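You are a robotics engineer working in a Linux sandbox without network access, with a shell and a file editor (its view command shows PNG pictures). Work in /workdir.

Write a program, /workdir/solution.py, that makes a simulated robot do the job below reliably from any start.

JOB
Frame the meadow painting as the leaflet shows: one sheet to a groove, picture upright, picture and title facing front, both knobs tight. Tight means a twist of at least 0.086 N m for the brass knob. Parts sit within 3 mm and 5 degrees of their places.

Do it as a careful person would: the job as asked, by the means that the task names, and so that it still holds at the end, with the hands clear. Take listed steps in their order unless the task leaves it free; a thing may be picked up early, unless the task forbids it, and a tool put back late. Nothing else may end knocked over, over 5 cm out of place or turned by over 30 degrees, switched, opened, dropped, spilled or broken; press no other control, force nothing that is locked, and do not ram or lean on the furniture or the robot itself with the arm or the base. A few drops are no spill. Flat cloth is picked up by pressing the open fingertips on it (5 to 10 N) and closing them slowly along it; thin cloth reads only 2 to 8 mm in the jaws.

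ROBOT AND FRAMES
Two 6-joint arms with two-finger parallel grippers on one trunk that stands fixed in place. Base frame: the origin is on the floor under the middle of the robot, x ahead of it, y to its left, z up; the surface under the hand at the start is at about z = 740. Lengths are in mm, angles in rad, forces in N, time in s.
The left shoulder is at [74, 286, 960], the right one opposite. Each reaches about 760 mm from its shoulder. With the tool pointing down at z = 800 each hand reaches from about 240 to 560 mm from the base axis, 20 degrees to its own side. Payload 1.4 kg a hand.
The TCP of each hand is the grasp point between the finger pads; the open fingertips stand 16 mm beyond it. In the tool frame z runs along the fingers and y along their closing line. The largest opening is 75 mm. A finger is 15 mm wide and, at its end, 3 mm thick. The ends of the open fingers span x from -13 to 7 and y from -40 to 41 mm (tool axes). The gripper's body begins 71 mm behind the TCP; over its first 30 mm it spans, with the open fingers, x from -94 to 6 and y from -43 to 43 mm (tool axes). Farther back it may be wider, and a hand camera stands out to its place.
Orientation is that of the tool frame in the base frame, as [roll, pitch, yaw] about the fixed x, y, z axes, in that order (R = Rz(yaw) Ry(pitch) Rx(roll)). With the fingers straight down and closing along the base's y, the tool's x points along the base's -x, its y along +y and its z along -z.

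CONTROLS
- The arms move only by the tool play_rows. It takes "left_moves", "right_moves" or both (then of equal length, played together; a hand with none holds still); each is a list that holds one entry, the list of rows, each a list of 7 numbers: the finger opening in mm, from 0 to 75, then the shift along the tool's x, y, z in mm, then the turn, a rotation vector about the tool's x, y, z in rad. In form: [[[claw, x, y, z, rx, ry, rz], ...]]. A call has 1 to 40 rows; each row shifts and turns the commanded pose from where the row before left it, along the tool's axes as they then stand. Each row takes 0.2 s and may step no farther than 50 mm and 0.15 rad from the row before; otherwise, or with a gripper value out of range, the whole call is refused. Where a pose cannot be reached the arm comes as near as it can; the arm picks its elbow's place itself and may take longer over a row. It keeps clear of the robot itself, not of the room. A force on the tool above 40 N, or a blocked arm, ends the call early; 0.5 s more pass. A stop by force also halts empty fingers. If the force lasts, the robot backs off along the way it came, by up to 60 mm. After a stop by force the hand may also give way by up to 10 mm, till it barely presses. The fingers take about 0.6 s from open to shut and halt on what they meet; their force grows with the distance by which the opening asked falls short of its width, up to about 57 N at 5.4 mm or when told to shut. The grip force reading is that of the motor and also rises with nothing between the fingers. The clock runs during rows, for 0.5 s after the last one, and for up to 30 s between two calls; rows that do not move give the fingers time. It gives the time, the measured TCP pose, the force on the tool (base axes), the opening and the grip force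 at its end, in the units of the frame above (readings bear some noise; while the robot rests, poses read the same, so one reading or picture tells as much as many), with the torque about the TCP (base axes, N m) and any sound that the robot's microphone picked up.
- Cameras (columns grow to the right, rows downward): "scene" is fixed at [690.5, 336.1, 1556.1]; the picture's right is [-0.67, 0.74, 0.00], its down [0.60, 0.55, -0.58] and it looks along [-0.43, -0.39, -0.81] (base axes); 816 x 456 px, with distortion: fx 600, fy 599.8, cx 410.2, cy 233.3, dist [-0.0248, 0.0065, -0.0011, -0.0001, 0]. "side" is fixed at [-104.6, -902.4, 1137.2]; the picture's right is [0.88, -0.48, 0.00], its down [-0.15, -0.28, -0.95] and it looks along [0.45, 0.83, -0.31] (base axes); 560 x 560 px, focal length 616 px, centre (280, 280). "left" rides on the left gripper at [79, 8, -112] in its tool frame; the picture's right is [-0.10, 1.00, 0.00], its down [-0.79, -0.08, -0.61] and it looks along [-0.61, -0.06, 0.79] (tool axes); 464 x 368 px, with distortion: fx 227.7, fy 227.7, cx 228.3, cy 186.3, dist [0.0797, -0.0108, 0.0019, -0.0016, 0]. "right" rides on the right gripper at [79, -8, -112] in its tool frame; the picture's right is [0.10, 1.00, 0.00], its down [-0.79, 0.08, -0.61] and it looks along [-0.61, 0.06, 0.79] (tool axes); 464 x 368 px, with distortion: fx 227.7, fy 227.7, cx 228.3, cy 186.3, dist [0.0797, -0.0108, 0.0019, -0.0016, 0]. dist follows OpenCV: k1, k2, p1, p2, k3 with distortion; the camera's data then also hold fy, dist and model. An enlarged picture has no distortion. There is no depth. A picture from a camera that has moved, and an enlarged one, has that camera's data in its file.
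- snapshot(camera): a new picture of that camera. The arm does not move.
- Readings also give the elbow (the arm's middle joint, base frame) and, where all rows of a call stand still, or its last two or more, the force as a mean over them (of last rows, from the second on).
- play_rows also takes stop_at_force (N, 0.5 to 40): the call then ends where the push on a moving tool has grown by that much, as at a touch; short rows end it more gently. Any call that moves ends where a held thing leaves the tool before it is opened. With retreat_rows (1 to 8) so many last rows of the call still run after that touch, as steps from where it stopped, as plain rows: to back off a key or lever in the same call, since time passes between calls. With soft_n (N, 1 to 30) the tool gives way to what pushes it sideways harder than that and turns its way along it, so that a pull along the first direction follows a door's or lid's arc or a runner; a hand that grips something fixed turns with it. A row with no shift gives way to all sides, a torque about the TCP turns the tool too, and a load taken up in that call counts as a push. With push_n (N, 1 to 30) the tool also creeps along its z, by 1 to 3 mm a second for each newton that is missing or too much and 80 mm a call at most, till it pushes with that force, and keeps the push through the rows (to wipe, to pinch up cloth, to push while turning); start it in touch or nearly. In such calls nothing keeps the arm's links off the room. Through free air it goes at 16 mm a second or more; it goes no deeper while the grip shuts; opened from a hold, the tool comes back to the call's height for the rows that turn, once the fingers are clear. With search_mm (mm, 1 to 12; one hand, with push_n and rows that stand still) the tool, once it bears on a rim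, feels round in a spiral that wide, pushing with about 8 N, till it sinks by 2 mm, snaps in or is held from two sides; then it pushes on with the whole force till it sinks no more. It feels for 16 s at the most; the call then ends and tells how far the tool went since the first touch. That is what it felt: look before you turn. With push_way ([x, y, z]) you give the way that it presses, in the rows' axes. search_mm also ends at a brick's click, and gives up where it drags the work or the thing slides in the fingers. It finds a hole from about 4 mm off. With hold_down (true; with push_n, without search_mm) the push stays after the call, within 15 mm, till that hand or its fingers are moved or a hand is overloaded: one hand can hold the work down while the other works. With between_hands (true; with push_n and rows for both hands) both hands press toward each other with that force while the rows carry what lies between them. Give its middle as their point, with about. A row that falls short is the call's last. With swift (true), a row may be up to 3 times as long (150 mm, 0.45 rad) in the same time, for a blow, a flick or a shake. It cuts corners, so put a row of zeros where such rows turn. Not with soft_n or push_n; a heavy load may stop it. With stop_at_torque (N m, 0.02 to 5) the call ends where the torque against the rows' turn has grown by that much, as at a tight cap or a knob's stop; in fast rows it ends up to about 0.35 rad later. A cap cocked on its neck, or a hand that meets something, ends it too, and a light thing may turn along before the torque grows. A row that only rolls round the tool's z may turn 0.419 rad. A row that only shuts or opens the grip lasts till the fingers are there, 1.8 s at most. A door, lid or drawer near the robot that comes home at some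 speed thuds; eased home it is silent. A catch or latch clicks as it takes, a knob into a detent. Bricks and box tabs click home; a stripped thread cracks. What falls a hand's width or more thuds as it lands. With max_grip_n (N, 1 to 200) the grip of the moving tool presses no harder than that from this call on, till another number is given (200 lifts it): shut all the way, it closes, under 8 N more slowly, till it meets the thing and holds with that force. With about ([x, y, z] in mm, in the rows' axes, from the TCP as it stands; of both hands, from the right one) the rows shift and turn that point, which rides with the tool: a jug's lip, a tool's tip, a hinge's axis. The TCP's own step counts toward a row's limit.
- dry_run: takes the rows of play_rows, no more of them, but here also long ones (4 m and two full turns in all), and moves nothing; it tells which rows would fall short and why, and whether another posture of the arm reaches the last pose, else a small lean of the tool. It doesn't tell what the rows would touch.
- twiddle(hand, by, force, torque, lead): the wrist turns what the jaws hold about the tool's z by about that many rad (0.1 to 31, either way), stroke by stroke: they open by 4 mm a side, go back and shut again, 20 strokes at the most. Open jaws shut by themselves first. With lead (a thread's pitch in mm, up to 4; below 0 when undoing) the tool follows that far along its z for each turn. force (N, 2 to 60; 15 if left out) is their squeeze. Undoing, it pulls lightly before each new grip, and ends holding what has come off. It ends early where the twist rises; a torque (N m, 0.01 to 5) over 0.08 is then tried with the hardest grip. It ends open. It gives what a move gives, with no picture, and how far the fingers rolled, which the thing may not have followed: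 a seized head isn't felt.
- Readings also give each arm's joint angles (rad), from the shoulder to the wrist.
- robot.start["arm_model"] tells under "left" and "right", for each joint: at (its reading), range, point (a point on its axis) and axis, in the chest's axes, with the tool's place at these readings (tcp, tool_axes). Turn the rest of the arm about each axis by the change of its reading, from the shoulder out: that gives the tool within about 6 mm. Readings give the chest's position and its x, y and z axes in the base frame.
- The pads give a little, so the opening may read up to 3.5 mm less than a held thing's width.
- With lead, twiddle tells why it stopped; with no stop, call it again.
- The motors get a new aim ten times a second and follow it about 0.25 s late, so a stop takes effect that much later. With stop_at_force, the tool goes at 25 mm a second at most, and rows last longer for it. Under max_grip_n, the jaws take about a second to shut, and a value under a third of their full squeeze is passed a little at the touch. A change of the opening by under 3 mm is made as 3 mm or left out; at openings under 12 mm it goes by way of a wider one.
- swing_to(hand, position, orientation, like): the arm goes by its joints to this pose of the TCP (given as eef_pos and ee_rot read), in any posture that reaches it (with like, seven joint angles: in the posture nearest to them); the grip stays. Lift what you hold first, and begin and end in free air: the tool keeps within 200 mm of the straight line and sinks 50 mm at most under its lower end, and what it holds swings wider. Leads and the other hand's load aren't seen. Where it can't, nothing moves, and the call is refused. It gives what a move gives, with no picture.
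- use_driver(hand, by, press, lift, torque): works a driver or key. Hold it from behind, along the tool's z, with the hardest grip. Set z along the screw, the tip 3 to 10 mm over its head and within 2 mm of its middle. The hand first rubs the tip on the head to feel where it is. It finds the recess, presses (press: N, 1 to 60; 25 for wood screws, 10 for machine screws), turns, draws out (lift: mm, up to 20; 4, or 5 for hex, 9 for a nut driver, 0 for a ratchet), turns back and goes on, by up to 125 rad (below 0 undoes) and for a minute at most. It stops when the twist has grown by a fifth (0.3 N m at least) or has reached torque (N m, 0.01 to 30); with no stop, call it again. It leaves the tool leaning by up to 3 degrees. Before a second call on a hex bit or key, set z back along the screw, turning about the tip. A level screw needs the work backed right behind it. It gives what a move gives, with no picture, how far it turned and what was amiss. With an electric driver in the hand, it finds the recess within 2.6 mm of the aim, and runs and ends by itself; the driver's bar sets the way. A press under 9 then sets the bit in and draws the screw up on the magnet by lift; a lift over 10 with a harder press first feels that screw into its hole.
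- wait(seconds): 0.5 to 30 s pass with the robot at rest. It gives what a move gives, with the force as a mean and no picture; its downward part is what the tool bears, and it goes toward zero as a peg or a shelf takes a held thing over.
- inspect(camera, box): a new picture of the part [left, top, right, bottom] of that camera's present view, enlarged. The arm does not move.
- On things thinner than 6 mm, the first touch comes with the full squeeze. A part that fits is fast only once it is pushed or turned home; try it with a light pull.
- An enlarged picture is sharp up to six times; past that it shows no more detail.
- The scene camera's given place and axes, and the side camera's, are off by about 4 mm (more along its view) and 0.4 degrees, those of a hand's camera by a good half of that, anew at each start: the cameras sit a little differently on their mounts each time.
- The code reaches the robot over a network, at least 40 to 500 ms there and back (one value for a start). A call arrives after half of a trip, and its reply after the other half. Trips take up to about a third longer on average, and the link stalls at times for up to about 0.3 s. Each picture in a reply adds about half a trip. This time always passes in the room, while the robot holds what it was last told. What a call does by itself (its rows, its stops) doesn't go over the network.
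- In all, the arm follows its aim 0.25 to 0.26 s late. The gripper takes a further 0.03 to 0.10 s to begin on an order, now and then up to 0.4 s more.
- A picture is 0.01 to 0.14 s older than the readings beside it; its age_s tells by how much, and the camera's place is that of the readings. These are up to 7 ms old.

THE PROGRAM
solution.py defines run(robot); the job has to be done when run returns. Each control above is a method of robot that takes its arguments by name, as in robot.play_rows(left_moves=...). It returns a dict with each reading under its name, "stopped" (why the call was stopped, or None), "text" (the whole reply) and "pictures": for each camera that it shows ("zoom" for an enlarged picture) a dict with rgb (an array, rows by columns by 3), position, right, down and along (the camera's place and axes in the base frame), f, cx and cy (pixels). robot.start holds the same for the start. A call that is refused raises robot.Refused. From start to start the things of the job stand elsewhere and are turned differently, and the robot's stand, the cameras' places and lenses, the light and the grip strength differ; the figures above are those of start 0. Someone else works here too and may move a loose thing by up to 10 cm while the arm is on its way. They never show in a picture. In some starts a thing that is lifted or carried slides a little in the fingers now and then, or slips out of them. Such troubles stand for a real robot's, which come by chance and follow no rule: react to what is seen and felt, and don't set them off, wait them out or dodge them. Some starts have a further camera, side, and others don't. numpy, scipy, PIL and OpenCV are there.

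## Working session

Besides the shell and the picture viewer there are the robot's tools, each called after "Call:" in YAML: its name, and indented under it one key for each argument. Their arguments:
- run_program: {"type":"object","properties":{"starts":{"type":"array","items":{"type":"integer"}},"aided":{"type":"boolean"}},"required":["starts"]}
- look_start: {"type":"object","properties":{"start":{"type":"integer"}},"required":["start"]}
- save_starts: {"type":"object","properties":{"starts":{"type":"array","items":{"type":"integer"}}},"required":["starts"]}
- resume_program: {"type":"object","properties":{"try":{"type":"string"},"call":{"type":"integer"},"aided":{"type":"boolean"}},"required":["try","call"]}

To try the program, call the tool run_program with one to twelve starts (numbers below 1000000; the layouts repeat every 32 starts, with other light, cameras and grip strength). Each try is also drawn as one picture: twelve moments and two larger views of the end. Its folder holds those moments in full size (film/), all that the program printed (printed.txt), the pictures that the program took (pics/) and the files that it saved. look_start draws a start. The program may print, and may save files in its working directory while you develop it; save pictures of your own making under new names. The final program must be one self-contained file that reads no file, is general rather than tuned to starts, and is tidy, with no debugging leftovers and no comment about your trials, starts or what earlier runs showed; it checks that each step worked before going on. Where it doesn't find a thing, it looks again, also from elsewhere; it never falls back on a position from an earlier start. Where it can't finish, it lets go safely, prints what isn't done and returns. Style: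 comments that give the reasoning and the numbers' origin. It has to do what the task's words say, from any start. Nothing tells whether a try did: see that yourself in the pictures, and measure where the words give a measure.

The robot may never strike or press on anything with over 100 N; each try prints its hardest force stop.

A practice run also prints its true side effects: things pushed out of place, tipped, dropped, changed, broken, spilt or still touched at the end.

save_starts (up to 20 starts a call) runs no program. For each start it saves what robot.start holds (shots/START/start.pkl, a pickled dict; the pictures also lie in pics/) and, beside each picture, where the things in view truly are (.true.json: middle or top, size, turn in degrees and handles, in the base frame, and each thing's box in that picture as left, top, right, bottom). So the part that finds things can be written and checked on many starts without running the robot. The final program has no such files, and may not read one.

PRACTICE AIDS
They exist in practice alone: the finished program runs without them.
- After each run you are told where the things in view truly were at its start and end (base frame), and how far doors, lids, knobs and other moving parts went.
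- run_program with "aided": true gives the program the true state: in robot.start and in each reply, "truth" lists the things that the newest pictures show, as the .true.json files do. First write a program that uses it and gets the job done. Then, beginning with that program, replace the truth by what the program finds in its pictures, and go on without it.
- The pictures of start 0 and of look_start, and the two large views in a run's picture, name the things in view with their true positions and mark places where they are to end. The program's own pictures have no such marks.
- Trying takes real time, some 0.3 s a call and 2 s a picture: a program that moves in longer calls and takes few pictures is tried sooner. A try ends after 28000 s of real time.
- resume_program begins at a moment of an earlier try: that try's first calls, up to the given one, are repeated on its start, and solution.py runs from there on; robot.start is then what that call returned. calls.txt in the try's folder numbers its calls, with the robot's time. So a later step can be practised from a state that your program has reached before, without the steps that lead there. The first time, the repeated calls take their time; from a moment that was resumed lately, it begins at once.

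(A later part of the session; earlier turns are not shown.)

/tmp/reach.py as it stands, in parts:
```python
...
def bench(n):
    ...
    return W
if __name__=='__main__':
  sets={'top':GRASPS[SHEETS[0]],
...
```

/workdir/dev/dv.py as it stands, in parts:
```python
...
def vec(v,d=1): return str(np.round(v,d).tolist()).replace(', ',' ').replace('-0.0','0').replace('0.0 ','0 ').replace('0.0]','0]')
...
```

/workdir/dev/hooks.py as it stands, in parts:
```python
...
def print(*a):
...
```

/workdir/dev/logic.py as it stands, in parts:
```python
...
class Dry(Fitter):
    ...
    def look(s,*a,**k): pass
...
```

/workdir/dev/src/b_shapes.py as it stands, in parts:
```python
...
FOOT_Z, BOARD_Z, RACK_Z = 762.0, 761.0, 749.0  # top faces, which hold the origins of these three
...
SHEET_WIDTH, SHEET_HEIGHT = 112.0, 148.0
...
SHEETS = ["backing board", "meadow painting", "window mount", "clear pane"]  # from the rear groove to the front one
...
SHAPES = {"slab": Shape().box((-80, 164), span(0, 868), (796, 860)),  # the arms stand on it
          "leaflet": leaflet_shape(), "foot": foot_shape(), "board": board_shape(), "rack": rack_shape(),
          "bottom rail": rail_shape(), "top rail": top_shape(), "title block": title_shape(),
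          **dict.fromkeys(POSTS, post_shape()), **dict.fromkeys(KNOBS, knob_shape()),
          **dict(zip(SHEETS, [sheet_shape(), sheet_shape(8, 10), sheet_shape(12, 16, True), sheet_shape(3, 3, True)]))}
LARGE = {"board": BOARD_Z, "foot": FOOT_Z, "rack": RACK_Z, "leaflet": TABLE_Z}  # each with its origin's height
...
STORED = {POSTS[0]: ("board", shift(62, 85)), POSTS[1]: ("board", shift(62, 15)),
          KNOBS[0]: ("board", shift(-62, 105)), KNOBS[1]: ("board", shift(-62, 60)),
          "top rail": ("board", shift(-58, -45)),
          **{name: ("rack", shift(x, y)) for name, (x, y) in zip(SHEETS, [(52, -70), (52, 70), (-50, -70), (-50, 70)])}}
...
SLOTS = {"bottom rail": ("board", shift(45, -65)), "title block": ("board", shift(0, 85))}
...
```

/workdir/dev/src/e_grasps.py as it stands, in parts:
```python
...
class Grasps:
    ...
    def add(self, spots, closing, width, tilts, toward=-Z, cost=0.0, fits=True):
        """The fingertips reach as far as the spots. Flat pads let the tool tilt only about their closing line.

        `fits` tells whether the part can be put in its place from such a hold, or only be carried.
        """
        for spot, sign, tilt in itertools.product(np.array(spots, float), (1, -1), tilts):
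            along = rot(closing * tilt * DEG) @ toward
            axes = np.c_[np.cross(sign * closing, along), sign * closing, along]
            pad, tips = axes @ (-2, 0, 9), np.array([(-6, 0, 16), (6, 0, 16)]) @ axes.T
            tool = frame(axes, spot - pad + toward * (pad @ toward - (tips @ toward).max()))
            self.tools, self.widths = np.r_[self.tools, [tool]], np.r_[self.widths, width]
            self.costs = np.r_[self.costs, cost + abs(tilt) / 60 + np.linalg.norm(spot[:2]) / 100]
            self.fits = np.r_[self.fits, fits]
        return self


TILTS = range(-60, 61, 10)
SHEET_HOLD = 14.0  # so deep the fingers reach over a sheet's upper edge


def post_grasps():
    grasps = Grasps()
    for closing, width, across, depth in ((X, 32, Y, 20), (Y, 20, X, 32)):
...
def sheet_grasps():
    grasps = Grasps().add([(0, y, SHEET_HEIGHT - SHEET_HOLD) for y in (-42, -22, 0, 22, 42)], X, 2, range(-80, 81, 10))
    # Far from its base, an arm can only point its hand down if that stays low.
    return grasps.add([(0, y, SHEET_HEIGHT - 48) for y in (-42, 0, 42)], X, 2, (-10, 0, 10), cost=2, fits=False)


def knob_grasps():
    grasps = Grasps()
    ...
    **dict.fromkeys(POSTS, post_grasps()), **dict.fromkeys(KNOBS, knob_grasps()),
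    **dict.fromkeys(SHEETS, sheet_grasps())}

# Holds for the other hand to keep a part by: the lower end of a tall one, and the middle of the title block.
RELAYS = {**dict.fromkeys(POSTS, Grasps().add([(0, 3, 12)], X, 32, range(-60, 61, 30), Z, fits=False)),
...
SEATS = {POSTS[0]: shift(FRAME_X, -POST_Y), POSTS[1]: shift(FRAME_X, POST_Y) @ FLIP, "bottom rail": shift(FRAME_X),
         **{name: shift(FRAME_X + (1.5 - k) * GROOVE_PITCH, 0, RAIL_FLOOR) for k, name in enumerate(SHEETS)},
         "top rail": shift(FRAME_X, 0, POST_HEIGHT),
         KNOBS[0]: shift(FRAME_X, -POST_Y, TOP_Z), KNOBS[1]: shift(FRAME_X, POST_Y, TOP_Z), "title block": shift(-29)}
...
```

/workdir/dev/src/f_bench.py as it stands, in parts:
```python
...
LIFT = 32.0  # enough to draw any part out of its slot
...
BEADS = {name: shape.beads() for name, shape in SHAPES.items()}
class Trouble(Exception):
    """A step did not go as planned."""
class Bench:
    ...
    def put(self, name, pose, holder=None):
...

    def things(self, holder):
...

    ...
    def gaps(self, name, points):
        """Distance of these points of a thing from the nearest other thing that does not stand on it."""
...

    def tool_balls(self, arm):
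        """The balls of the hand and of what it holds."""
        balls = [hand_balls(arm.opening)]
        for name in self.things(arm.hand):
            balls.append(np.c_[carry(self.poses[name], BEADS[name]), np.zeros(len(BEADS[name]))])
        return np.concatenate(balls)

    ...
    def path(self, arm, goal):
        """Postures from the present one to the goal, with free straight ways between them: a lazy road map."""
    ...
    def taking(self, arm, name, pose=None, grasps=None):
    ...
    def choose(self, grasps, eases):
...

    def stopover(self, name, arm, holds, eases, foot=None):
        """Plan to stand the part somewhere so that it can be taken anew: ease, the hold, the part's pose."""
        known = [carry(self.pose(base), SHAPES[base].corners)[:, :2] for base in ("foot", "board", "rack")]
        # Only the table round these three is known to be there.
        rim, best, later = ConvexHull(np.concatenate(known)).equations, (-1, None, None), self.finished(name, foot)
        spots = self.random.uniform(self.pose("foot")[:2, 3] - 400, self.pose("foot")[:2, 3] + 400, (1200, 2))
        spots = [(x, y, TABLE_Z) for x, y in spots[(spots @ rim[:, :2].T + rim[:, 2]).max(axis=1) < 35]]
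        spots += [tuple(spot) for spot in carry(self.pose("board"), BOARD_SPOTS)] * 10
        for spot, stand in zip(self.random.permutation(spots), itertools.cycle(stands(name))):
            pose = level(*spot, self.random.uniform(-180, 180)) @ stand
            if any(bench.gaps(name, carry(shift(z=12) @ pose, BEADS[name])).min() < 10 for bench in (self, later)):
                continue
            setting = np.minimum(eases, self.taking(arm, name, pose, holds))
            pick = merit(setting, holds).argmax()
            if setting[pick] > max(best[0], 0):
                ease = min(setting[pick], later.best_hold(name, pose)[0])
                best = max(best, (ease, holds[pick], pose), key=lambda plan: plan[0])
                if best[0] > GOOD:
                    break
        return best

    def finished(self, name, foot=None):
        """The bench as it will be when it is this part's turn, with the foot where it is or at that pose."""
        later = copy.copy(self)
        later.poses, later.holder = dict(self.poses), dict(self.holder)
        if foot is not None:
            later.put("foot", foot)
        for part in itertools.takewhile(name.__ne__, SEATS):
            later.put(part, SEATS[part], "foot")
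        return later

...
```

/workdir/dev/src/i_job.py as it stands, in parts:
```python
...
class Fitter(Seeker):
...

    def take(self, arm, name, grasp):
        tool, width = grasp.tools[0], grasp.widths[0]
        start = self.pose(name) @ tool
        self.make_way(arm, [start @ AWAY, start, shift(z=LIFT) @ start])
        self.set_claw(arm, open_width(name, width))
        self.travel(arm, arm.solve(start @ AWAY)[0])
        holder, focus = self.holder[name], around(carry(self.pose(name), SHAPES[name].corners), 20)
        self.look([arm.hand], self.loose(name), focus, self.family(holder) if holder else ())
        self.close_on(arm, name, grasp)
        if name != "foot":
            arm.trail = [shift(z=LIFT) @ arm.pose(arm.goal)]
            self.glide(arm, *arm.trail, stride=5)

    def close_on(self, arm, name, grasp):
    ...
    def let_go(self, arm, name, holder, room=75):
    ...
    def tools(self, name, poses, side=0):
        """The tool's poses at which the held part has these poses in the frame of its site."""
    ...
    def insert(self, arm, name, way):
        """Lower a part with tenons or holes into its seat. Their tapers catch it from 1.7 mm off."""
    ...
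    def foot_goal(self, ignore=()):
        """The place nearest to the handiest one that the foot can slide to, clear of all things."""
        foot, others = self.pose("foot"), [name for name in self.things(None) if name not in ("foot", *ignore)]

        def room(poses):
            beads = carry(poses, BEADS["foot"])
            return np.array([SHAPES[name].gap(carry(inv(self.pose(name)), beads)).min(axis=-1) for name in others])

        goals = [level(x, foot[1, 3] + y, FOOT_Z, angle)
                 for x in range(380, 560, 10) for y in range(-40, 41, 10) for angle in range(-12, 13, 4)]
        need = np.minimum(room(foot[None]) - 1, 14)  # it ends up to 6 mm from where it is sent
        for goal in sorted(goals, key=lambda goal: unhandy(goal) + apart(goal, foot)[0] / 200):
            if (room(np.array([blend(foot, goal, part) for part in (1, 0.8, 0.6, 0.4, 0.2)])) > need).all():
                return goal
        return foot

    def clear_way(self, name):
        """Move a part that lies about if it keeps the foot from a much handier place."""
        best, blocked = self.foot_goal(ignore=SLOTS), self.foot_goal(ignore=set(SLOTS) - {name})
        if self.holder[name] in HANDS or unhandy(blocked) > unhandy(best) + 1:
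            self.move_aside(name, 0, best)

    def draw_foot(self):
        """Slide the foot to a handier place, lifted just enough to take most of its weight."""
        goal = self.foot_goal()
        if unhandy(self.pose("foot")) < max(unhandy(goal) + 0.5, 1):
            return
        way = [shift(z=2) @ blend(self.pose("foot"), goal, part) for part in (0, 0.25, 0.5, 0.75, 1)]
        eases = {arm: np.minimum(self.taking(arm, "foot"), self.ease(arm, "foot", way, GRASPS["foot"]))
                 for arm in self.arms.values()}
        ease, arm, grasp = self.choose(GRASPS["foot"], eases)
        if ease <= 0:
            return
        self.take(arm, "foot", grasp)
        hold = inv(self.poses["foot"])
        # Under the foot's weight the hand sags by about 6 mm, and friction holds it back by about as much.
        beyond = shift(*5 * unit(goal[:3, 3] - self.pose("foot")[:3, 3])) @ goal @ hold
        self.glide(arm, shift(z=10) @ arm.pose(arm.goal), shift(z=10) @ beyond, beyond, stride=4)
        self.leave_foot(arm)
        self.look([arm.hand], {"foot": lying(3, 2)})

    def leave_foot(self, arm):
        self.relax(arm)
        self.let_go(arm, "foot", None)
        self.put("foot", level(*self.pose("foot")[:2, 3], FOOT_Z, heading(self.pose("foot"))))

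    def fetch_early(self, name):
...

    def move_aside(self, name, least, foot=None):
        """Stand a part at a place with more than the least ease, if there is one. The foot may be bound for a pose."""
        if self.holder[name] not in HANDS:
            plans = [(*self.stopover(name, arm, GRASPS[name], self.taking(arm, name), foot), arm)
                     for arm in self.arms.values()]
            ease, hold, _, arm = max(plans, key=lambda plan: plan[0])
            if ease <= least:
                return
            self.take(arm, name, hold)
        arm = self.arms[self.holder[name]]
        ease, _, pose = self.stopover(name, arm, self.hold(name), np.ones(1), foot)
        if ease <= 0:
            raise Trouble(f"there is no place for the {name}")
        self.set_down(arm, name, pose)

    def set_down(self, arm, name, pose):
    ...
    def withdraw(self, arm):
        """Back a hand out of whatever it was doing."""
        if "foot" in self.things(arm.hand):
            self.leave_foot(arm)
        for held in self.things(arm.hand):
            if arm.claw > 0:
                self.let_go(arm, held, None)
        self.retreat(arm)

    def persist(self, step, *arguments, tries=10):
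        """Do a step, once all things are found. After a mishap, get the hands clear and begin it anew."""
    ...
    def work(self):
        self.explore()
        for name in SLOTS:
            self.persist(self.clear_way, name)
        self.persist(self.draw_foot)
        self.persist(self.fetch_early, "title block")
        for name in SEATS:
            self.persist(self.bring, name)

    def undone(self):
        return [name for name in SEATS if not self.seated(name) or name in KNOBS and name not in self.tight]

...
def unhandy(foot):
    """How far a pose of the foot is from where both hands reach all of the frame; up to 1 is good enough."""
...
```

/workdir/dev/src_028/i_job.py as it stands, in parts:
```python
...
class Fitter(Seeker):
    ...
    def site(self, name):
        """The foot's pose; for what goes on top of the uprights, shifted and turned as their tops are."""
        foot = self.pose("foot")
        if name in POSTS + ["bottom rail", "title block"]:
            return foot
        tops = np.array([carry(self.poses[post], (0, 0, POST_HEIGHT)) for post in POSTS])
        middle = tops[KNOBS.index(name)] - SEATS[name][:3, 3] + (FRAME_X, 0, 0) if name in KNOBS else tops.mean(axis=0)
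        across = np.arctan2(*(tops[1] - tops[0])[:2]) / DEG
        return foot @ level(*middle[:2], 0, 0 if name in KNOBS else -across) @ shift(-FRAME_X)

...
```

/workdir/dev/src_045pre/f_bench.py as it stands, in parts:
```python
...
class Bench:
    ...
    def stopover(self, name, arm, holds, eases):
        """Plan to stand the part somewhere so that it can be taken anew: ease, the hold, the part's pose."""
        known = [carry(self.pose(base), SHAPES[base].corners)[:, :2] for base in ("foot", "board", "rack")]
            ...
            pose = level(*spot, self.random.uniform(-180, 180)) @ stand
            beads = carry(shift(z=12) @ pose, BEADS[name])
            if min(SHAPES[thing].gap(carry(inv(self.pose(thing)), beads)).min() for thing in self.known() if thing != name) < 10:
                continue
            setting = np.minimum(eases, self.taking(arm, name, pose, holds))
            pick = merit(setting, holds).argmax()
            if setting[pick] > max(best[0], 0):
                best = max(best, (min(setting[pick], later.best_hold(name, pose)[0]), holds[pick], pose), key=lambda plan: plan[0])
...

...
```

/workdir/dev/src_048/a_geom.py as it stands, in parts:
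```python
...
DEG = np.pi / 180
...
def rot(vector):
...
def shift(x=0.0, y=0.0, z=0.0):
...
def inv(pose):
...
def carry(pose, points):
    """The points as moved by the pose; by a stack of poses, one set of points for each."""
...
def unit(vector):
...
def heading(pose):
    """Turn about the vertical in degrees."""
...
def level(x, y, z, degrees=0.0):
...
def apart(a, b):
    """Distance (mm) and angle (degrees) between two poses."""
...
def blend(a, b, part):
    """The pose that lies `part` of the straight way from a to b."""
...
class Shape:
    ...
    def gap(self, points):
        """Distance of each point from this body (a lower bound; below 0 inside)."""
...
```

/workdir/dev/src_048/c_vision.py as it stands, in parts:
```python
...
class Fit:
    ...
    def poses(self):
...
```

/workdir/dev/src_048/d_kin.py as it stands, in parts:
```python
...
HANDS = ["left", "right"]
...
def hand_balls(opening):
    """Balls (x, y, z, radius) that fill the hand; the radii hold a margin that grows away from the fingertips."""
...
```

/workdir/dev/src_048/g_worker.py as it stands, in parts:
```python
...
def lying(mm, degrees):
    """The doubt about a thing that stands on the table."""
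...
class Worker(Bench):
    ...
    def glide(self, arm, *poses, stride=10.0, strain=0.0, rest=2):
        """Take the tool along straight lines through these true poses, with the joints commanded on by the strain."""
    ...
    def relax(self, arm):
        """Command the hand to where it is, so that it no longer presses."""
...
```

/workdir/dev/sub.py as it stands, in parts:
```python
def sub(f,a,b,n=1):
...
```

```bash
cd /workdir && . dev/env && python - <<'E'
import sys;sys.path.insert(0,'dev')
from sub import sub
sub('e_grasps.py','''        return self


TILTS''','''        return self

    def sparing(self, shape):
        """Those in which the hand's body stays off the part. Its balls reach 13 mm farther than it does."""
        balls = hand_balls(0)[hand_balls(0)[:, 2] < -70]
        return self[(shape.gap(carry(self.tools, balls[:, :3])) - balls[:, 3]).min(axis=1) > -7]


TILTS''')
sub('e_grasps.py','''    return grasps.add([(0, y, SHEET_HEIGHT - 48) for y in (-42, 0, 42)], X, 2, (-10, 0, 10), cost=2, fits=False)
''','''    grasps.add([(0, y, SHEET_HEIGHT - 48) for y in (-42, 0, 42)], X, 2, (-10, 0, 10), cost=2, fits=False)
    spots = [(0, y, z) for y in (-44, 44) for z in (45, 70, 100)]
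    return grasps.add(spots, X, 2, range(-40, 41, 20), cost=3, fits=False)
''')
sub('e_grasps.py','''    **dict.fromkeys(SHEETS, sheet_grasps())}
''','''    **dict.fromkeys(SHEETS, sheet_grasps())}
GRASPS = {name: grasps.sparing(SHAPES[name]) for name, grasps in GRASPS.items()}
''')
E
cat dev/off.py | head -40; python - <<'E'
exec(open('dev/off.py').read())
for n,g in GRASPS.items(): print(n,len(g.tools),g.fits.sum())
g=GRASPS[SHEETS[0]]
for k in np.flatnonzero(g.costs>=3): T=g.tools[k];print(vec(carry(T,(0,0,16)).round()),vec(T[:3,2]),vec(T[:3,0]))
E
```

```text
# offline harness: exec(open('dev/off.py').read())
import glob,os
os.environ['OPENBLAS_NUM_THREADS']=os.environ['OMP_NUM_THREADS']='1'
for _f in sorted(glob.glob('/workdir/dev/src/[a-z]_*.py'))+['/workdir/dev/dv.py']: exec(compile(open(_f).read(),_f,'exec'))
class Fake:
    class Refused(Exception): pass
    def __init__(s,n):
        s.start=pickle.load(open(f'/workdir/shots/{n}/start.pkl','rb'));s.W=None;s.calls=0;s.rows=0
    def play_rows(s,left_moves=None,right_moves=None,**k):
        r={'stopped':None};s.calls+=1
        for h,m in(('left',left_moves),('right',right_moves)):
            a=s.W.arms[h];T=a.aim;w=a.claw
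            for row in (m[0] if m else []):
                assert np.linalg.norm(row[1:4])<=50 and np.linalg.norm(row[4:])<=0.15,row
                s.rows+=1;T=T@twist(np.array(row[1:]))
            r.update({h+'_eef_pos':T[:3,3],h+'_ee_rot':Rotation.from_matrix(T[:3,:3]).as_euler('xyz'),h+'_gripper_width':w,h+'_contact_force':[0,0,0],h+'_ft_torque':[0,0,0],h+'_grip_force':0})
        return r
def rundir(r,s): return sorted(glob.glob(f'/workdir/runs/*{r}_start{s}'))[-1]
def load_look(r,s,k):
    """-> W, views, doubts, truth"""
    d,doubts,pics,now=pickle.load(open(f'{rundir(r,s)}/L{k:03d}.pkl','rb'));W=set_state(d,None);views=[]
    keep={h:(a.joints,a.slack) for h,a in W.arms.items()}
    for p in pics:
        T=p['pose'];P=Picture(dict(rgb=cv2.imdecode(p['png'],1),f=p['f'],cx=p['middle'][0]+.5,cy=p['middle'][1]+.5,position=T[:3,3],right=T[:3,0],down=T[:3,1],along=T[:3,2]))
        cam,names,eye,arms=p['how']
        for h,(j,sl) in arms.items(): W.arms[h].joints,W.arms[h].slack=j,sl
        views.append(W.view(cam,P,names,eye));views[-1].how=p["how"]
    for h,(j,sl) in keep.items(): W.arms[h].joints,W.arms[h].slack=j,sl
    return W,views,doubts,now
LEAF={2:(153,10,-12),3:(115,-27,-19),5:(140,52,3),9:(151,4,10),16:(147,14,3)}
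def planned(n):
    R=Fake(n);T=all_truth(n);W=truth_bench(Fitter(R),T);R.W=W;W.lost.clear()
    if n in LEAF: x,y,a=LEAF[n];W.put('leaflet',W.pose('foot')@level(x,y,TABLE_Z-FOOT_Z,a))
    for a in W.arms.values(): a.joints=a.goal=a.inverse(PARKED[a.hand])[0];a.aim=PARKED[a.hand]
    g=W.foot_goal()
    if not unhandy(W.pose('foot'))<max(unhandy(g)+.5,1): W.put('foot',g)
    return W
def st(r,s,c): return set_state(pickle.load(open(f'{rundir(r,s)}/state_{c}.pkl','rb'))[0],None)
def load_pic(W,r,s,c,hand):
    f=glob.glob(f'{rundir(r,s)}/pics/{c:03d}_*.json');f=[x for x in f if 'true' not in x][0];d=json.load(open(f));d['rgb']=cv2.imread(f[:-4]+'png')[...,::-1]
foot 36 36
bottom rail 178 54
top rail 198 120
title block 168 28
first upright 408 312
second upright 408 312
first knob 186 186
second knob 186 186
backing board 214 160
meadow painting 214 160
window mount 214 160
clear pane 214 160
[0 -40 47.0] [0 0.3 -0.9] [0 0.9 0.3]
[0 -38.0 49.0] [0 0.6 -0.8] [0 0.8 0.6]
[0 -45.0 72.0] [0 -0.3 -0.9] [0 0.9 -0.3]
[0 -42.0 70] [0 0 -1.0] [0 1.0 0]
[0 -40 72.0] [0 0.3 -0.9] [0 0.9 0.3]
[0 -38.0 74.0] [0 0.6 -0.8] [0 0.8 0.6]
[0 -46.0 70] [0 0 -1.0] [0 -1.0 0]
[0 -43.0 72.0] [0 0.3 -0.9] [0 -0.9 -0.3]
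[0 -41.0 74.0] [0 0.6 -0.8] [0 -0.8 -0.6]
[0 -47.0 104.0] [0 -0.6 -0.8] [0 0.8 -0.6]
[0 -45.0 102.0] [0 -0.3 -0.9] [0 0.9 -0.3]
[0 -42.0 100] [0 0 -1.0] [0 1.0 0]
[0 -40 102.0] [0 0.3 -0.9] [0 0.9 0.3]
[0 -38.0 104.0] [0 0.6 -0.8] [0 0.8 0.6]
[0 -48.0 102.0] [0 -0.3 -0.9] [0 -0.9 0.3]
[0 -46.0 100] [0 0 -1.0] [0 -1.0 0]
[0 -43.0 102.0] [0 0.3 -0.9] [0 -0.9 -0.3]
[0 -41.0 104.0] [0 0.6 -0.8] [0 -0.8 -0.6]
[0 38.0 49.0] [0 -0.6 -0.8] [0 -0.8 0.6]
[0 40 47.0] [0 -0.3 -0.9] [0 -0.9 0.3]
[0 41.0 74.0] [0 -0.6 -0.8] [0 0.8 -0.6]
[0 43.0 72.0] [0 -0.3 -0.9] [0 0.9 -0.3]
[0 46.0 70] [0 0 -1.0] [0 1.0 0]
[0 38.0 74.0] [0 -0.6 -0.8] [0 -0.8 0.6]
[0 40 72.0] [0 -0.3 -0.9] [0 -0.9 0.3]
[0 42.0 70] [0 0 -1.0] [0 -1.0 0]
[0 45.0 72.0] [0 0.3 -0.9] [0 -0.9 -0.3]
[0 41.0 104.0] [0 -0.6 -0.8] [0 0.8 -0.6]
[0 43.0 102.0] [0 -0.3 -0.9] [0 0.9 -0.3]
[0 46.0 100] [0 0 -1.0] [0 1.0 0]
[0 48.0 102.0] [0 0.3 -0.9] [0 0.9 0.3]
[0 38.0 104.0] [0 -0.6 -0.8] [0 -0.8 0.6]
[0 40 102.0] [0 -0.3 -0.9] [0 -0.9 0.3]
[0 42.0 100] [0 0 -1.0] [0 -1.0 0]
[0 45.0 102.0] [0 0.3 -0.9] [0 -0.9 -0.3]
[0 47.0 104.0] [0 0.6 -0.8] [0 -0.8 -0.6]
```

```bash
cd /workdir && . dev/env && python - <<'E'
import sys;sys.path.insert(0,'dev')
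from sub import sub
sub('f_bench.py','''            if any(bench.gaps(name, carry(shift(z=12) @ pose, BEADS[name])).min() < 10 for bench in (self, later)):
                continue
''','''            beads = carry(shift(z=12) @ pose, BEADS[name])
            # The foot needs more room than the rest, since it may yet have to slide there.
            if min(self.gaps(name, beads).min(), later.gaps(name, beads).min(),
                   SHAPES["foot"].gap(carry(inv(later.pose("foot")), beads)).min() - 8) < 10:
                continue
''')
sub('i_job.py','''        if self.holder[name] not in HANDS:
            plans = [(*self.stopover(name, arm, GRASPS[name], self.taking(arm, name), foot), arm)
                     for arm in self.arms.values()]
            ease, hold, _, arm = max(plans, key=lambda plan: plan[0])
            if ease <= least:
                return
            self.take(arm, name, hold)
        arm = self.arms[self.holder[name]]
        ease, _, pose = self.stopover(name, arm, self.hold(name), np.ones(1), foot)
        if ease <= 0:
            raise Trouble(f"there is no place for the {name}")
        self.set_down(arm, name, pose)
''','''        if self.holder[name] in HANDS:  # after a mishap; if it comes to that, any place will do
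            arm = self.arms[self.holder[name]]
            ease, _, pose = self.stopover(name, arm, self.hold(name), np.ones(1), foot if self.failures < 3 else None)
            if ease <= 0:
                raise Trouble(f"there is no place for the {name}")
        else:
            plans = [(*self.stopover(name, arm, GRASPS[name], self.taking(arm, name), foot), arm)
                     for arm in self.arms.values()]
            ease, hold, pose, arm = max(plans, key=lambda plan: plan[0])
            if ease <= least:
                return
            self.take(arm, name, hold)
        self.set_down(arm, name, pose)
''')
E
(python dev/logic.py $(seq 1000 2 1034) > /tmp/far0.txt 2>&1 &) ; timeout 570 python dev/logic.py $(seq 1001 2 1034) > /tmp/far1.txt 2>&1; cat /tmp/far0.txt /tmp/far1.txt | uniq | cut -c1-260
```

```text
1000 OK[] 31s c340 foot425  set_:l:title hand:r:u2 hand:l:meadow hand:r:meadow hand:l:window hand:l:clear
1002 OK[] 23s c338 foot425  set_:r:bottom hand:r:u2 hand:l:backing hand:l:window set_:r:title
1004 OK[] 20s c315 foot425  hand:l:backing hand:l:window set_:r:title
1006 OK[] 32s c348 foot425  set_:l:bottom set_:l:title hand:r:u2 hand:l:backing hand:l:meadow hand:l:window hand:l:clear
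1008 OK[] 31s c346 foot445  hand:l:u2 hand:l:backing hand:r:backing hand:l:meadow hand:r:meadow hand:l:window hand:l:clear
1010 OK[] 24s c339 foot425  hand:r:u2 hand:l:backing hand:r:backing hand:l:meadow hand:r:meadow hand:r:clear
1012 OK[] 32s c349 foot455  set_:l:title hand:r:u2 hand:l:backing hand:l:meadow hand:l:window hand:l:clear
Trouble: there is no way to take the backing board.
1014 FAIL 10 tries at one step have failed 7s c87 foot445 foot[526 -13 2] board[509 -314 -1] rack[520 253 3] bottom[356 -118 -170] title[350 17 82] hand:r:u2
1016 OK[] 33s c338 foot425  hand:r:u2 set_:r:bottom hand:l:backing hand:l:meadow set_:l:title
1018 OK[] 25s c341 foot425  set_:l:title hand:r:u2 hand:r:bottom hand:l:backing hand:l:meadow hand:l:window
1020 OK[] 21s c327 foot425  set_:l:title hand:r:u2 hand:r:bottom hand:l:window
1022 OK[] 31s c361 foot425  hand:l:u2 hand:l:backing hand:r:backing hand:l:meadow hand:r:meadow hand:l:window hand:l:clear set_:l:title
1024 OK[] 46s c328 foot425  hand:r:u2 set_:r:bottom hand:l:backing set_:l:title
1026 OK[] 26s c347 foot455  set_:l:title hand:r:u2 hand:l:backing hand:r:backing hand:l:meadow hand:r:meadow hand:l:clear
1001 OK[] 31s c332 foot425  hand:r:u2 set_:r:bottom hand:r:meadow hand:l:window set_:r:title
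1003 OK[] 36s c330 foot425  set_:l:bottom hand:r:u2 hand:l:backing set_:r:title
Trouble: there is no way to take the backing board.
1005 FAIL 10 tries at one step have failed 11s c95 foot435 foot[505 64 -4] board[477 -221 -6] rack[524 353 14] bottom[582 -357 -31] title[365 156 -173] hand:l:u2 hand:r:bottom
1007 OK[] 26s c347 foot425  hand:r:u2 hand:r:backing hand:l:meadow hand:r:meadow hand:l:window hand:l:clear hand:r:clear
Trouble: there is no way to fit the title block.
1009 OK[] 35s c337 foot425  hand:r:u2 hand:r:backing hand:r:meadow hand:r:clear set_:l:title
1011 OK[] 31s c341 foot425  set_:l:title hand:r:u2 hand:l:backing hand:l:meadow hand:l:window hand:l:clear
Trouble: there is no way to take the meadow painting.
1013 FAIL 10 tries at one step have failed 21s c134 foot425 foot[548 -127 7] board[537 -383 -2] rack[532 166 1] bottom[403 -228 -168] title[389 -114 166] set_:r:bottom set_:r:title hand:r:u2 hand:r:backing
Trouble: the right hand cannot reach there.
Trouble: there is no place for the bottom rail.
1015 OK[] 31s c361 foot475  set_:r:bottom set_:r:bottom hand:r:u2 hand:l:backing hand:l:meadow hand:l:window hand:l:clear set_:l:title
1017 OK[] 31s c370 foot445  hand:r:u2 set_:r:bottom hand:l:backing hand:r:backing hand:l:meadow hand:r:meadow hand:l:window hand:l:clear set_:l:title
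1019 OK[] 26s c336 foot425  set_:l:title hand:r:u2 set_:r:bottom hand:l:meadow hand:l:window
Trouble: there is no way to take the meadow painting.
1021 FAIL 10 tries at one step have failed 12s c124 foot425 foot[522 -127 7] board[484 -405 2] rack[529 156 1] bottom[350 -468 -166] title[331 -143 158] hand:r:u2 set_:r:bottom hand:r:backing
1023 OK[] 31s c377 foot425  hand:l:u2 hand:r:bottom hand:l:backing hand:r:backing hand:l:meadow hand:r:meadow hand:l:window hand:l:clear hand:r:clear set_:l:title
Trouble: there is no way to take the bottom rail.
1025 FAIL 10 tries at one step have failed 8s c78 foot425 foot[549 -3 -1] board[514 -256 1] rack[539 307 -15] bottom[672 -184 -168] title[444 -48 19] set_:l:title hand:r:u2
1027 OK[] 25s c345 foot435  hand:r:u2 set_:r:bottom hand:l:meadow hand:r:meadow hand:l:clear set_:l:title
Trouble: there is no way to take the backing board.
1029 FAIL 10 tries at one step have failed 12s c108 foot425 foot[550 40 0] board[531 -229 -12] rack[546 307 12] bottom[632 -413 108] title[650 37 -19] set_:l:title hand:r:u2 set_:r:bottom
Trouble: there is no way to take the backing board.
1031 FAIL 10 tries at one step have failed 9s c99 foot455 foot[542 69 -4] board[514 -216 -6] rack[561 358 14] bottom[411 8 -39] title[354 99 97] set_:l:bottom hand:l:u2
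Trouble: there is no way to take the backing board.
1033 FAIL 10 tries at one step have failed 10s c109 foot425 foot[550 51 9] board[551 -255 -12] rack[547 332 -7] bottom[361 -297 -168] title[415 86 -126] set_:l:title hand:r:u2 set_:l:bottom
```

```bash
cd /workdir && . dev/env && cp -r dev/src dev/src_049pre && python - <<'E'
import sys;sys.path.insert(0,'dev')
from sub import sub
sub('f_bench.py','''    def finished(self, name, foot=None):
        """The bench as it will be when it is this part's turn, with the foot where it is or at that pose."""
        later = copy.copy(self)
        later.poses, later.holder = dict(self.poses), dict(self.holder)
        if foot is not None:
            later.put("foot", foot)
        for part''','''    def finished(self, name, **moved):
        """The bench as it will be when it is this part's turn, with the foot or the rack moved to a new pose."""
        later = copy.copy(self)
        later.poses, later.holder = {**self.poses, **moved}, dict(self.holder)
        for part''')
sub('f_bench.py','''    def stopover(self, name, arm, holds, eases, foot=None):''','''    def stopover(self, name, arm, holds, eases, **moved):''')
sub('f_bench.py','''(-1, None, None), self.finished(name, foot)''','''(-1, None, None), self.finished(name, **moved)''')
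sub('f_bench.py','''    def tool_balls(self, arm):''','''    def slides(self, name, goal, ignore=()):
        """Whether a large thing stays clear of the others on its way there. It ends up to 6 mm from where it is sent."""
        beads = carry(np.array([blend(self.pose(name), goal, part / 5) for part in range(6)]), BEADS[name])
        room = np.array([SHAPES[other].gap(carry(inv(self.pose(other)), beads)).min(axis=1)
                         for other in self.things(None) if other not in (name, *ignore)])
        return (room > np.minimum(room[:, :1] - 1, 14)).all()

    def tool_balls(self, arm):''')
sub('i_job.py','''        foot, others = self.pose("foot"), [name for name in self.things(None) if name not in ("foot", *ignore)]

        def room(poses):
            beads = carry(poses, BEADS["foot"])
            return np.array([SHAPES[name].gap(carry(inv(self.pose(name)), beads)).min(axis=-1) for name in others])

        goals = [level(x, foot[1, 3] + y, FOOT_Z, angle)
                 for x in range(380, 560, 10) for y in range(-40, 41, 10) for angle in range(-12, 13, 4)]
        need = np.minimum(room(foot[None]) - 1, 14)  # it ends up to 6 mm from where it is sent
        for goal in sorted(goals, key=lambda goal: unhandy(goal) + apart(goal, foot)[0] / 200):
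            if (room(np.array([blend(foot, goal, part) for part in (1, 0.8, 0.6, 0.4, 0.2)])) > need).all():
                return goal
        return foot
''','''        foot = self.pose("foot")
        goals = [level(x, foot[1, 3] + y, FOOT_Z, angle)
                 for x in range(380, 560, 10) for y in range(-40, 41, 10) for angle in range(-12, 13, 4)]
        goals.sort(key=lambda goal: unhandy(goal) + apart(goal, foot)[0] / 200)
        return next((goal for goal in goals if self.slides("foot", goal, ignore)), foot)
''')
sub('i_job.py','''            self.move_aside(name, 0, best)
''','''            self.move_aside(name, 0, **{"foot": best} if self.failures < 3 else {})  # in the end any place will do
''')
sub('i_job.py','''        self.take(arm, "foot", grasp)
        hold = inv(self.poses["foot"])
        # Under the foot's weight the hand sags by about 6 mm, and friction holds it back by about as much.
        beyond = shift(*5 * unit(goal[:3, 3] - self.pose("foot")[:3, 3])) @ goal @ hold
        self.glide(arm, shift(z=10) @ arm.pose(arm.goal), shift(z=10) @ beyond, beyond, stride=4)
        self.leave_foot(arm)
        self.look([arm.hand], {"foot": lying(3, 2)})

    def leave_foot(self, arm):
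        self.relax(arm)
        self.let_go(arm, "foot", None)
        self.put("foot", level(*self.pose("foot")[:2, 3], FOOT_Z, heading(self.pose("foot"))))
''','''        self.grip(arm, "foot", grasp)
        self.drag(arm, "foot", goal, 10)  # under the foot's weight the hand sags by about 6 mm

    def draw_rack(self, home):
        """Pull the rack nearer by a front sheet if a rear one is hardly in reach. It stays within 5 cm of its home."""
        def reach(rack):
            return min(max(self.finished(name, rack=rack).taking(arm, name).max() for arm in self.arms.values())
                       for name in SHEETS[:2])

        if reach(self.pose("rack")) > 0.12:
            return
        goals = [shift(*-far * rot(angle * DEG * Z) @ X) @ home for far in (37, 25) for angle in range(-60, 61, 15)]
        goal = max([self.pose("rack")] + [goal for goal in goals if self.slides("rack", goal)], key=reach)
        moved, plans = self.finished(SHEETS[0], rack=goal), []
        for name in SHEETS[2:]:
            # The lower the hold, the less it bends the sheet.
            grasps = GRASPS[name][GRASPS[name].tools[:, 2, 3] < 0.65 * SHEET_HEIGHT]
            eases = {arm: np.minimum(self.taking(arm, name, None, grasps), moved.taking(arm, name, None, grasps))
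                     for arm in self.arms.values()}
            plans.append((*self.choose(grasps, eases), name))
        ease, arm, grasp, name = max(plans, key=lambda plan: plan[0])
        if ease <= 0 or apart(goal, self.pose("rack"))[0] < 10:
            return
        self.grip(arm, name, grasp)
        self.put("rack", inv(arm.pose()) @ self.pose("rack"), arm.hand)
        self.put(name, STORED[name][1], "rack")
        self.grasp["rack"] = grasp
        self.drag(arm, "rack", goal, 0)

    def drag(self, arm, name, goal, lift):
        # Friction holds the hand back by about 5 mm.
        beyond = shift(*5 * unit(goal[:3, 3] - self.pose(name)[:3, 3])) @ goal @ inv(self.poses[name])
        self.glide(arm, shift(z=lift) @ arm.pose(arm.goal), shift(z=lift) @ beyond, beyond, stride=4)
        self.leave(arm, name)
        self.look([arm.hand], {name: lying(3, 2)})

    def leave(self, arm, name):
        """Let go of the foot or the rack."""
        self.relax(arm)
        self.let_go(arm, name, None)
        self.put(name, level(*self.pose(name)[:2, 3], LARGE[name], heading(self.pose(name))))
''')
sub('i_job.py','''    def move_aside(self, name, least, foot=None):
        """Stand a part at a place with more than the least ease, if there is one. The foot may be bound for a pose."""
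        if self.holder[name] in HANDS:  # after a mishap; if it comes to that, any place will do
            arm = self.arms[self.holder[name]]
            ease, _, pose = self.stopover(name, arm, self.hold(name), np.ones(1), foot if self.failures < 3 else None)
''','''    def move_aside(self, name, least, **moved):
        """Stand a part at a place with more than the least ease, if there is one. The foot may be bound for a pose."""
        if self.holder[name] in HANDS:  # after a mishap
            arm = self.arms[self.holder[name]]
            ease, _, pose = self.stopover(name, arm, self.hold(name), np.ones(1), **moved)
''')
sub('i_job.py','''self.taking(arm, name), foot), arm)''','''self.taking(arm, name), **moved), arm)''')
sub('i_job.py','''    def take(self, arm, name, grasp):
        tool, width = grasp.tools[0], grasp.widths[0]
''','''    def take(self, arm, name, grasp):
        self.grip(arm, name, grasp)
        arm.trail = [shift(z=LIFT) @ arm.pose(arm.goal)]
        self.glide(arm, *arm.trail, stride=5)

    def grip(self, arm, name, grasp):
        tool, width = grasp.tools[0], grasp.widths[0]
''')
sub('i_job.py','''        self.close_on(arm, name, grasp)
        if name != "foot":
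            arm.trail = [shift(z=LIFT) @ arm.pose(arm.goal)]
            self.glide(arm, *arm.trail, stride=5)
''','''        self.close_on(arm, name, grasp)
''')
sub('i_job.py','''        if "foot" in self.things(arm.hand):
            self.leave_foot(arm)
        for held in self.things(arm.hand):
            if arm.claw > 0:
''','''        for held in self.things(arm.hand):
            if held in LARGE:
                self.leave(arm, held)
            elif arm.claw > 0:
''')
sub('i_job.py','''        for name in SEATS:
            self.persist(self.bring, name)
''','''        for name in SEATS:
            if name == SHEETS[0]:
                self.persist(self.draw_rack, self.pose("rack"))
            self.persist(self.bring, name)
''')
E
grep -n "take\b\|leave_foot\|'take'\|stopover\|finished" dev/hooks.py dev/dv.py dev/logic.py dev/smoke.py dev/run*.py dev/drop*.py | cut -c1-200; cat dev/hooks.py
```

```text
dev/hooks.py:66:for _n in ('take','hand_over','set_down','fit_part','insert','thread','let_go','park','screw','draw_foot','locate','withdraw','retreat','fetch_early','press','wiggle','finish'):
dev/logic.py:12:for _n in('take','hand_over','set_down','fit_part','screw','withdraw'):
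dev/logic.py:23:    """shift the known layout; take loose parts from other layouts; far=n>=1000 -> outer corner of the range"""
dev/logic.py:46:    print(n,res,f'{time.time()-t:.0f}s c{R.calls} foot{W.pose("foot")[0,3]:.0f}',desc*(res!='OK[]'),' '.join(x for x in R.steps if x[:4] not in('take','fit_','scre','with')),flush=True
dev/drop1.py:28:        if ease<=0: raise Trouble(f'there is no way to take the {name}')
dev/drop1.py:29:        log('  ease',float(ease),'cost',float(grasp.costs[0]));W.take(arm,name,grasp)
# dev logging by wrapping methods
import builtins
_LOG=[None,0,0]
def log(*a):
    if _LOG[0] is None: _LOG[0]=open('trace.txt','w')
    builtins.print(*[f'{x:.2f}' if isinstance(x,float) else vec(x) if isinstance(x,np.ndarray) else x for x in a],file=_LOG[0],flush=True)
def save_fit(fit,tag):
    _LOG[1]+=1;cv2.imwrite(f'L{_LOG[1]:03d}.jpg',fit_image(fit,tag)[...,::-1],[1,85])
    log(f'  L{_LOG[1]:03d}',tag,show(fit))
def hook(cls,name,before=None,after=None):
    if not hasattr(cls,name): return
    old=getattr(cls,name)
    def new(self,*a,**k):
        if before: before(self,*a,**k)
        r=old(self,*a,**k)
        if after: after(self,r,*a,**k)
        return r
    setattr(cls,name,new)
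def brief(x): return x.hand if isinstance(x,Arm) else x if isinstance(x,(str,int,float)) else ('tool'+vec(six(x.tools[0]).round().astype(int)) if isinstance(x,Grasps) and len(x.tools)==1 else '')
_TR={};_NOW={}
TNAME={'foot':'frame foot','board':'frame parts board','rack':'sheet rack','leaflet':'frame leaflet',**dict.fromkeys(POSTS,'frame upright'),**dict.fromkeys(KNOBS,'brass knob')}
TMID={'foot':(0,0,-11),'bottom rail':(0,0,5),'top rail':(0,0,10),'title block':(-1,0,4),**dict.fromkeys(POSTS,(0,3,84.5)),**dict.fromkeys(KNOBS,(0,0,10.8)),**dict.fromkeys(SHEETS,(0,0,74))}
def _truth(ts):
    for t in ts:
        old=_TR.setdefault(t['name'],[]);c=np.array(t['centre'])
        if old and min(np.linalg.norm(c-o) for o in old)>3 and t['name'] in('frame foot','sheet rack','frame parts board','frame leaflet'): log('  MOVED',t['name'],c,t['yaw'],t['tilt'],f'c{_LOG[2]}')
        if not old or min(np.linalg.norm(c-o) for o in old)>3: old.append(c)
    for n in {t['name'] for t in ts}:
        new=[t for t in ts if t['name']==n]
        _NOW[n]=new+[t for t in _NOW.get(n,[]) if n in('frame upright','brass knob') and len(new)<2 and np.linalg.norm(np.subtract(t['centre'],new[0]['centre']))>30][:1]
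def truth_of(W,name):
    c=carry(W.pose(name),TMID.get(name,(SHAPES[name].corners.min(0)+SHAPES[name].corners.max(0))/2));ts=_NOW.get(TNAME.get(name,name))
    return c,ts and min(ts,key=lambda t:np.linalg.norm(c-t['centre']))
def truth_err(W,name,base='foot'):
    (c,t),(c0,t0)=truth_of(W,name),truth_of(W,base)
    if not(t and t0): return ''
    return f"err{vec(((c-t['centre'])-(c0-t0['centre']))@W.pose('foot')[:3,:3])} tilt{lean(W.pose(name)):.0f}/{t['tilt']}"
class Counter:
    def __init__(s,r): s._r=r;s.start=r.start;s.Refused=r.Refused
    def __getattr__(s,n):
        f=getattr(s._r,n)
        def g(*a,**k):
            _LOG[2]+=1;r=f(*a,**k)
            if r.get('stopped'): log('  STOP',r['stopped'])
            for key in r:
                if 'sound' in key or 'hear' in key: log('  SOUND',r[key])
            if any(w in r.get('text','') for w in('thud','click','crack')): log('  SOUND',r['text'][-120:].replace('\n',' '))
            _truth(r.get('truth') or [])
            return r
        return g
_view=Worker.view
def _view2(s,camera,lens,names,eye=None):
    v=_view(s,camera,lens,names,eye);v.how=(camera,list(names),eye,{h:(a.joints,a.slack) for h,a in s.arms.items()});return v
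Worker.view=_view2
def _match(s,fit,views,doubts):
    save_fit(fit,'+'.join(v.how[0][:2] for v in views))
    pics=[dict(how=v.how,png=cv2.imencode('.png',v.picture.rgb)[1],f=v.picture.f,middle=v.picture.middle,pose=v.picture.pose) for v in views]
    pickle.dump(({**get_state(s),'first':{}},doubts,pics,_NOW),open(f'L{_LOG[1]:03d}.pkl','wb'))
hook(Worker,'match',after=_match)
hook(Worker,'settle',after=lambda s,r,arm,pose,tol,point=(0,0,0),run_up=(),rounds=0:log('  settle',tol,carry(pose,point)-carry(arm.pose(),point),'trim',arm.trim,f'c{_LOG[2]}'))
hook(Worker,'sight',after=lambda s,r,arm,*a:log('  sight',arm.hand,*[f"{x[2]}{vec(six(inv(arm.pose()@arm.camera())@s.pose(x[2])@x[3]))}" for x in r]))
def _flaws(s,r,*a):
    for a in s.arms.values(): log('flaws',a.hand,a.flaws[0]/DEG,a.flaws[3,:3],a.flaws[3,3:]/DEG,a.flaws[4,:3])
    log('bases',*[six(s.pose(n))[[0,1,5]] for n in('foot','board','rack')])
hook(Worker,'survey',after=_flaws)
for _n in ('take','hand_over','set_down','fit_part','insert','thread','let_go','park','screw','draw_foot','locate','withdraw','retreat','fetch_early','press','wiggle','finish'):
    hook(Fitter,_n,before=(lambda n:lambda s,*a,**k:log(n,*[brief(x) for x in (*a,*k.values())],f'c{_LOG[2]}'))(_n))
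hook(Bench,'path',after=lambda s,r,arm,goal:r is None and log('  nopath',arm.hand,s.clearance(arm,np.array([arm.joints,goal]),s.tool_balls(arm),company=s.company(s.other(arm)))))
def _at(s,name):
    T=inv(s.site(name)@SEATS[name])@s.pose(name)
    return six(T@(FLIP if name.endswith('rail') and abs(heading(T))>90 else np.eye(4)))
hook(Fitter,'measure',after=lambda s,r,arm,name:log('    at',sh(name),_at(s,name),truth_err(s,name),f'c{_LOG[2]}'))
hook(Fitter,'check',after=lambda s,r,name:log('    sits',sh(name),_at(s,name),truth_err(s,name),f'c{_LOG[2]}'))
hook(Fitter,'lag',after=lambda s,r,arm,*a:log('  lag',float(r),arm.pose()[:3,3]-arm.pose(arm.goal)[:3,3],s.reply[arm.hand+'_contact_force']))
hook(Fitter,'close_on',after=lambda s,r,arm,name,g:log('  width',s.reply[arm.hand+'_gripper_width'],'of',g.widths[0],s.reply[arm.hand+'_grip_force'],six(s.poses[name]@g.tools[0])))
def load_state(robot,blob):
    import base64,zlib
    ds=[pickle.loads(zlib.decompress(base64.b64decode(b))) for b in blob]
    d,n=min(ds,key=lambda e:sum(np.abs(np.array(robot.start[h+'_joint angles'])[JOINTS]-e[0]['arms'][h]['joints']).sum() for h in HANDS));_LOG[2]=n
    W=set_state(d,robot)
    if 'lenses' not in d:
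        W.lenses={}
        for c in('scene','side','left','right'):
            try: W.lenses[c]=Lens(robot.snapshot(camera=c)['pictures'][c])
            except robot.Refused: pass
        W.fixed=[c for c in W.lenses if c not in HANDS];W.overview()
    return W
def save_state(W,tag):
    pickle.dump((get_state(W),_LOG[2]),open(f'state_{_LOG[2]}.pkl','wb'));log('STATE',tag,'call',_LOG[2],f'cpu{time.process_time():.0f}')
hook(Fitter,'knob_gap',after=lambda s,r,arm,name:log('    gap',float(r),truth_err(s,name,'top rail')))
hook(Fitter,'above',after=lambda s,r,*a:log('  above',float(r)))
def _tq(s,r,arm,*a,**k):
    if arm.claw==0 and not s.things(arm.hand) and abs(arm.opening-17)<4: log('    tq',s.reply[arm.hand+'_grip_force'],s.reply[arm.hand+'_ft_torque'][2])
hook(Worker,'glide',after=_tq)
hook(Fitter,'bring',before=lambda s,name:save_state(s,name))
def _err(s,name):
    c,t=truth_of(s,name);P=s.pose(name)
    return f"{c.round()} h{heading(P):.0f} lean{lean(P):.0f} truth {t and (t['centre'],t['yaw']+90,t['tilt'])}"
hook(Seeker,'confirm',after=lambda s,r,name,pose,again=1:log('  confirm',name,r,six(pose.astype(float)).round(),'->',_err(s,name),s.holder[name],f'c{_LOG[2]}'))
hook(Seeker,'suspects',after=lambda s,r,name,middle,*ov:r and log('  suspects',middle[:2].round(),*[f"{l:.2f}@{p[0,3]:.0f},{p[1,3]:.0f}" for l,p in r[:3]]))
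hook(Worker,'survey',before=lambda s:[log('scan',n,_err(s,n)) for n in LARGE])
hook(Seeker,'overview',after=lambda s,r:log('  slab',six(s.poses['slab']),'foot-truth',truth_of(s,'foot')[1] and truth_of(s,'foot')[0]-truth_of(s,'foot')[1]['centre']))
_CF=[]
hook(Seeker,'identify',after=lambda s,r,name,*a:_CF.append(r))
def _cf(s,r,name,pose,again=1):
    if _CF: f=_CF.pop();_match(s,f,f.views,{name:spread(3,5)});log('    least',float(f.least_support(name)),'at',carry(f[name],SHAPES[name].centroid).round(),s.room_for(name,f[name]))
hook(Seeker,'confirm',after=_cf)
def print(*a):
    log('TROUBLE' if str(a[0]).startswith(('Trouble','Stopped')) else 'PRINT',*a,f'c{_LOG[2]}')
    import traceback
    if sys.exc_info()[0] not in(None,Trouble): log('FAILED',*traceback.format_exc().split('\n')[-12:])
Fitter.persist.__kwdefaults__['tries']=5
_run=run
def run(robot):
    import traceback,builtins
    R=Counter(robot);_truth(robot.start.get('truth') or [])
    try:
        if 'STATE' in globals() and robot.start['time_s']>1: dev_resume(load_state(R,STATE))
        else: dev_main(R)
    except Exception as e: log('FAILED',*traceback.format_exc().split('\n')[-9:]);builtins.print('crash',repr(e)[:150])
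    log('END',f'c{_LOG[2]}',f'cpu{time.process_time():.0f}')
def dev_main(R): _run(R)
def dev_resume(W):
    for name in SEATS:
        if W.holder[name]!='foot' or name in KNOBS and W.poses[name][2,3]>TOP_Z+1: W.persist(W.bring,name)
    for a in W.arms.values(): W.finish(a)
    print(W.undone())
hook(Seeker,'locate_held',after=lambda s,r,name:log('  REFOUND',name,carry(inv(s.poses[name]),(-2,0,9)),_err(s,name)))
```

```bash
cd /workdir && . dev/env && sed -i "s/for _n in('take','hand_over','set_down','fit_part','screw','withdraw'):/for _n in('take','hand_over','set_down','fit_part','screw','withdraw','drag'):/" dev/logic.py && sed -i "s/for _n in ('take','hand_over'/for _n in ('grip','drag','hand_over'/" dev/hooks.py && (python dev/logic.py 1005 1013 1014 1021 1034 > /tmp/far0.txt 2>&1 &) ; timeout 570 python dev/logic.py 1029 1031 1033 1028 1030 1032 > /tmp/far1.txt 2>&1; sleep 5; cat /tmp/far0.txt /tmp/far1.txt | uniq | cut -c1-300
```

```text
1005 OK[] 46s c377 foot435  drag:l:foot hand:l:u2 hand:r:bottom drag:l:rack hand:l:backing hand:r:backing hand:l:meadow hand:r:meadow hand:l:window hand:l:clear set_:l:title

1029 OK[] 48s c356 foot425  drag:l:foot set_:l:title hand:r:u2 set_:r:bottom drag:l:rack hand:l:backing hand:l:meadow hand:l:window
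Trouble: there is no way to take the backing board.
1031 FAIL 10 tries at one step have failed 10s c99 foot455 foot[542 69 -4] board[514 -216 -6] rack[561 358 14] bottom[411 8 -39] title[354 99 97] set_:l:bottom drag:l:foot hand:l:u2
1033 OK[] 56s c390 foot425  set_:l:title drag:l:foot hand:r:u2 set_:l:bottom drag:l:rack hand:l:backing hand:r:backing hand:l:meadow hand:r:meadow hand:l:window hand:l:clear hand:r:clear
1028 OK[] 23s c324 foot425  set_:l:title drag:r:foot hand:r:u2 hand:l:backing hand:l:window
1030 OK[] 20s c308 foot425  drag:r:foot hand:l:backing hand:r:backing hand:r:window
1032 OK[] 24s c341 foot445  drag:r:foot hand:r:u2 hand:r:bottom hand:l:backing hand:l:meadow hand:l:window set_:l:title
```

```bash
cd /workdir && . dev/env && sleep 20; pgrep -af logic.py; tr -d '\0' < /tmp/far0.txt | uniq | cut -c1-300 | grep -v '^ *$'; cat > /tmp/r31.py <<'E'
exec(open('/tmp/reach.py').read().split("if __name__")[0])
for n in map(int,sys.argv[1:]):
    W=bench(n);W.put('foot',W.foot_goal(SLOTS));home=W.pose('rack')
    print(n,six(home).round())
    for far in(0,25,37):
      for angle in range(-60,61,30):
        g=shift(*-far*rot(angle*DEG*Z)@X)@home
        print(far,angle,W.slides('rack',g),[round(max(W.finished(name,rack=g).taking(a,name).max() for a in W.arms.values()),2) for name in SHEETS])
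E
python /tmp/r31.py 1031
```

```text
1005 OK[] 46s c377 foot435  drag:l:foot hand:l:u2 hand:r:bottom drag:l:rack hand:l:backing hand:r:backing hand:l:meadow hand:r:meadow hand:l:window hand:l:clear set_:l:title
1034 OK[] 52s c358 foot455  hand:r:u2 hand:r:bottom hand:r:backing hand:l:backing hand:l:meadow hand:r:meadow hand:l:window set_:l:title
1031 [561. 358. 749.   0.   0.  14.]
0 -60 True [np.float64(-5.15), np.float64(-5.15), np.float64(1.0), np.float64(1.0)]
0 -30 True [np.float64(-5.15), np.float64(-5.15), np.float64(1.0), np.float64(1.0)]
0 0 True [np.float64(-5.15), np.float64(-5.15), np.float64(1.0), np.float64(1.0)]
0 30 True [np.float64(-5.15), np.float64(-5.15), np.float64(1.0), np.float64(1.0)]
0 60 True [np.float64(-5.15), np.float64(-5.15), np.float64(1.0), np.float64(1.0)]
25 -60 True [np.float64(-5.15), np.float64(-5.15), np.float64(1.0), np.float64(1.0)]
25 -30 True [np.float64(-5.15), np.float64(-5.15), np.float64(1.0), np.float64(1.0)]
25 0 True [np.float64(-5.15), np.float64(-5.15), np.float64(1.0), np.float64(1.0)]
25 30 True [np.float64(-5.15), np.float64(-5.15), np.float64(1.0), np.float64(1.0)]
25 60 True [np.float64(-5.15), np.float64(-5.15), np.float64(1.0), np.float64(1.0)]
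37 -60 True [np.float64(-5.15), np.float64(-5.15), np.float64(1.0), np.float64(1.0)]
37 -30 True [np.float64(-5.15), np.float64(-5.15), np.float64(1.0), np.float64(1.0)]
37 0 True [np.float64(-0.32), np.float64(-5.15), np.float64(1.0), np.float64(1.0)]
37 30 True [np.float64(-0.01), np.float64(-5.15), np.float64(1.0), np.float64(1.0)]
37 60 True [np.float64(-0.07), np.float64(-5.15), np.float64(1.0), np.float64(1.0)]
```

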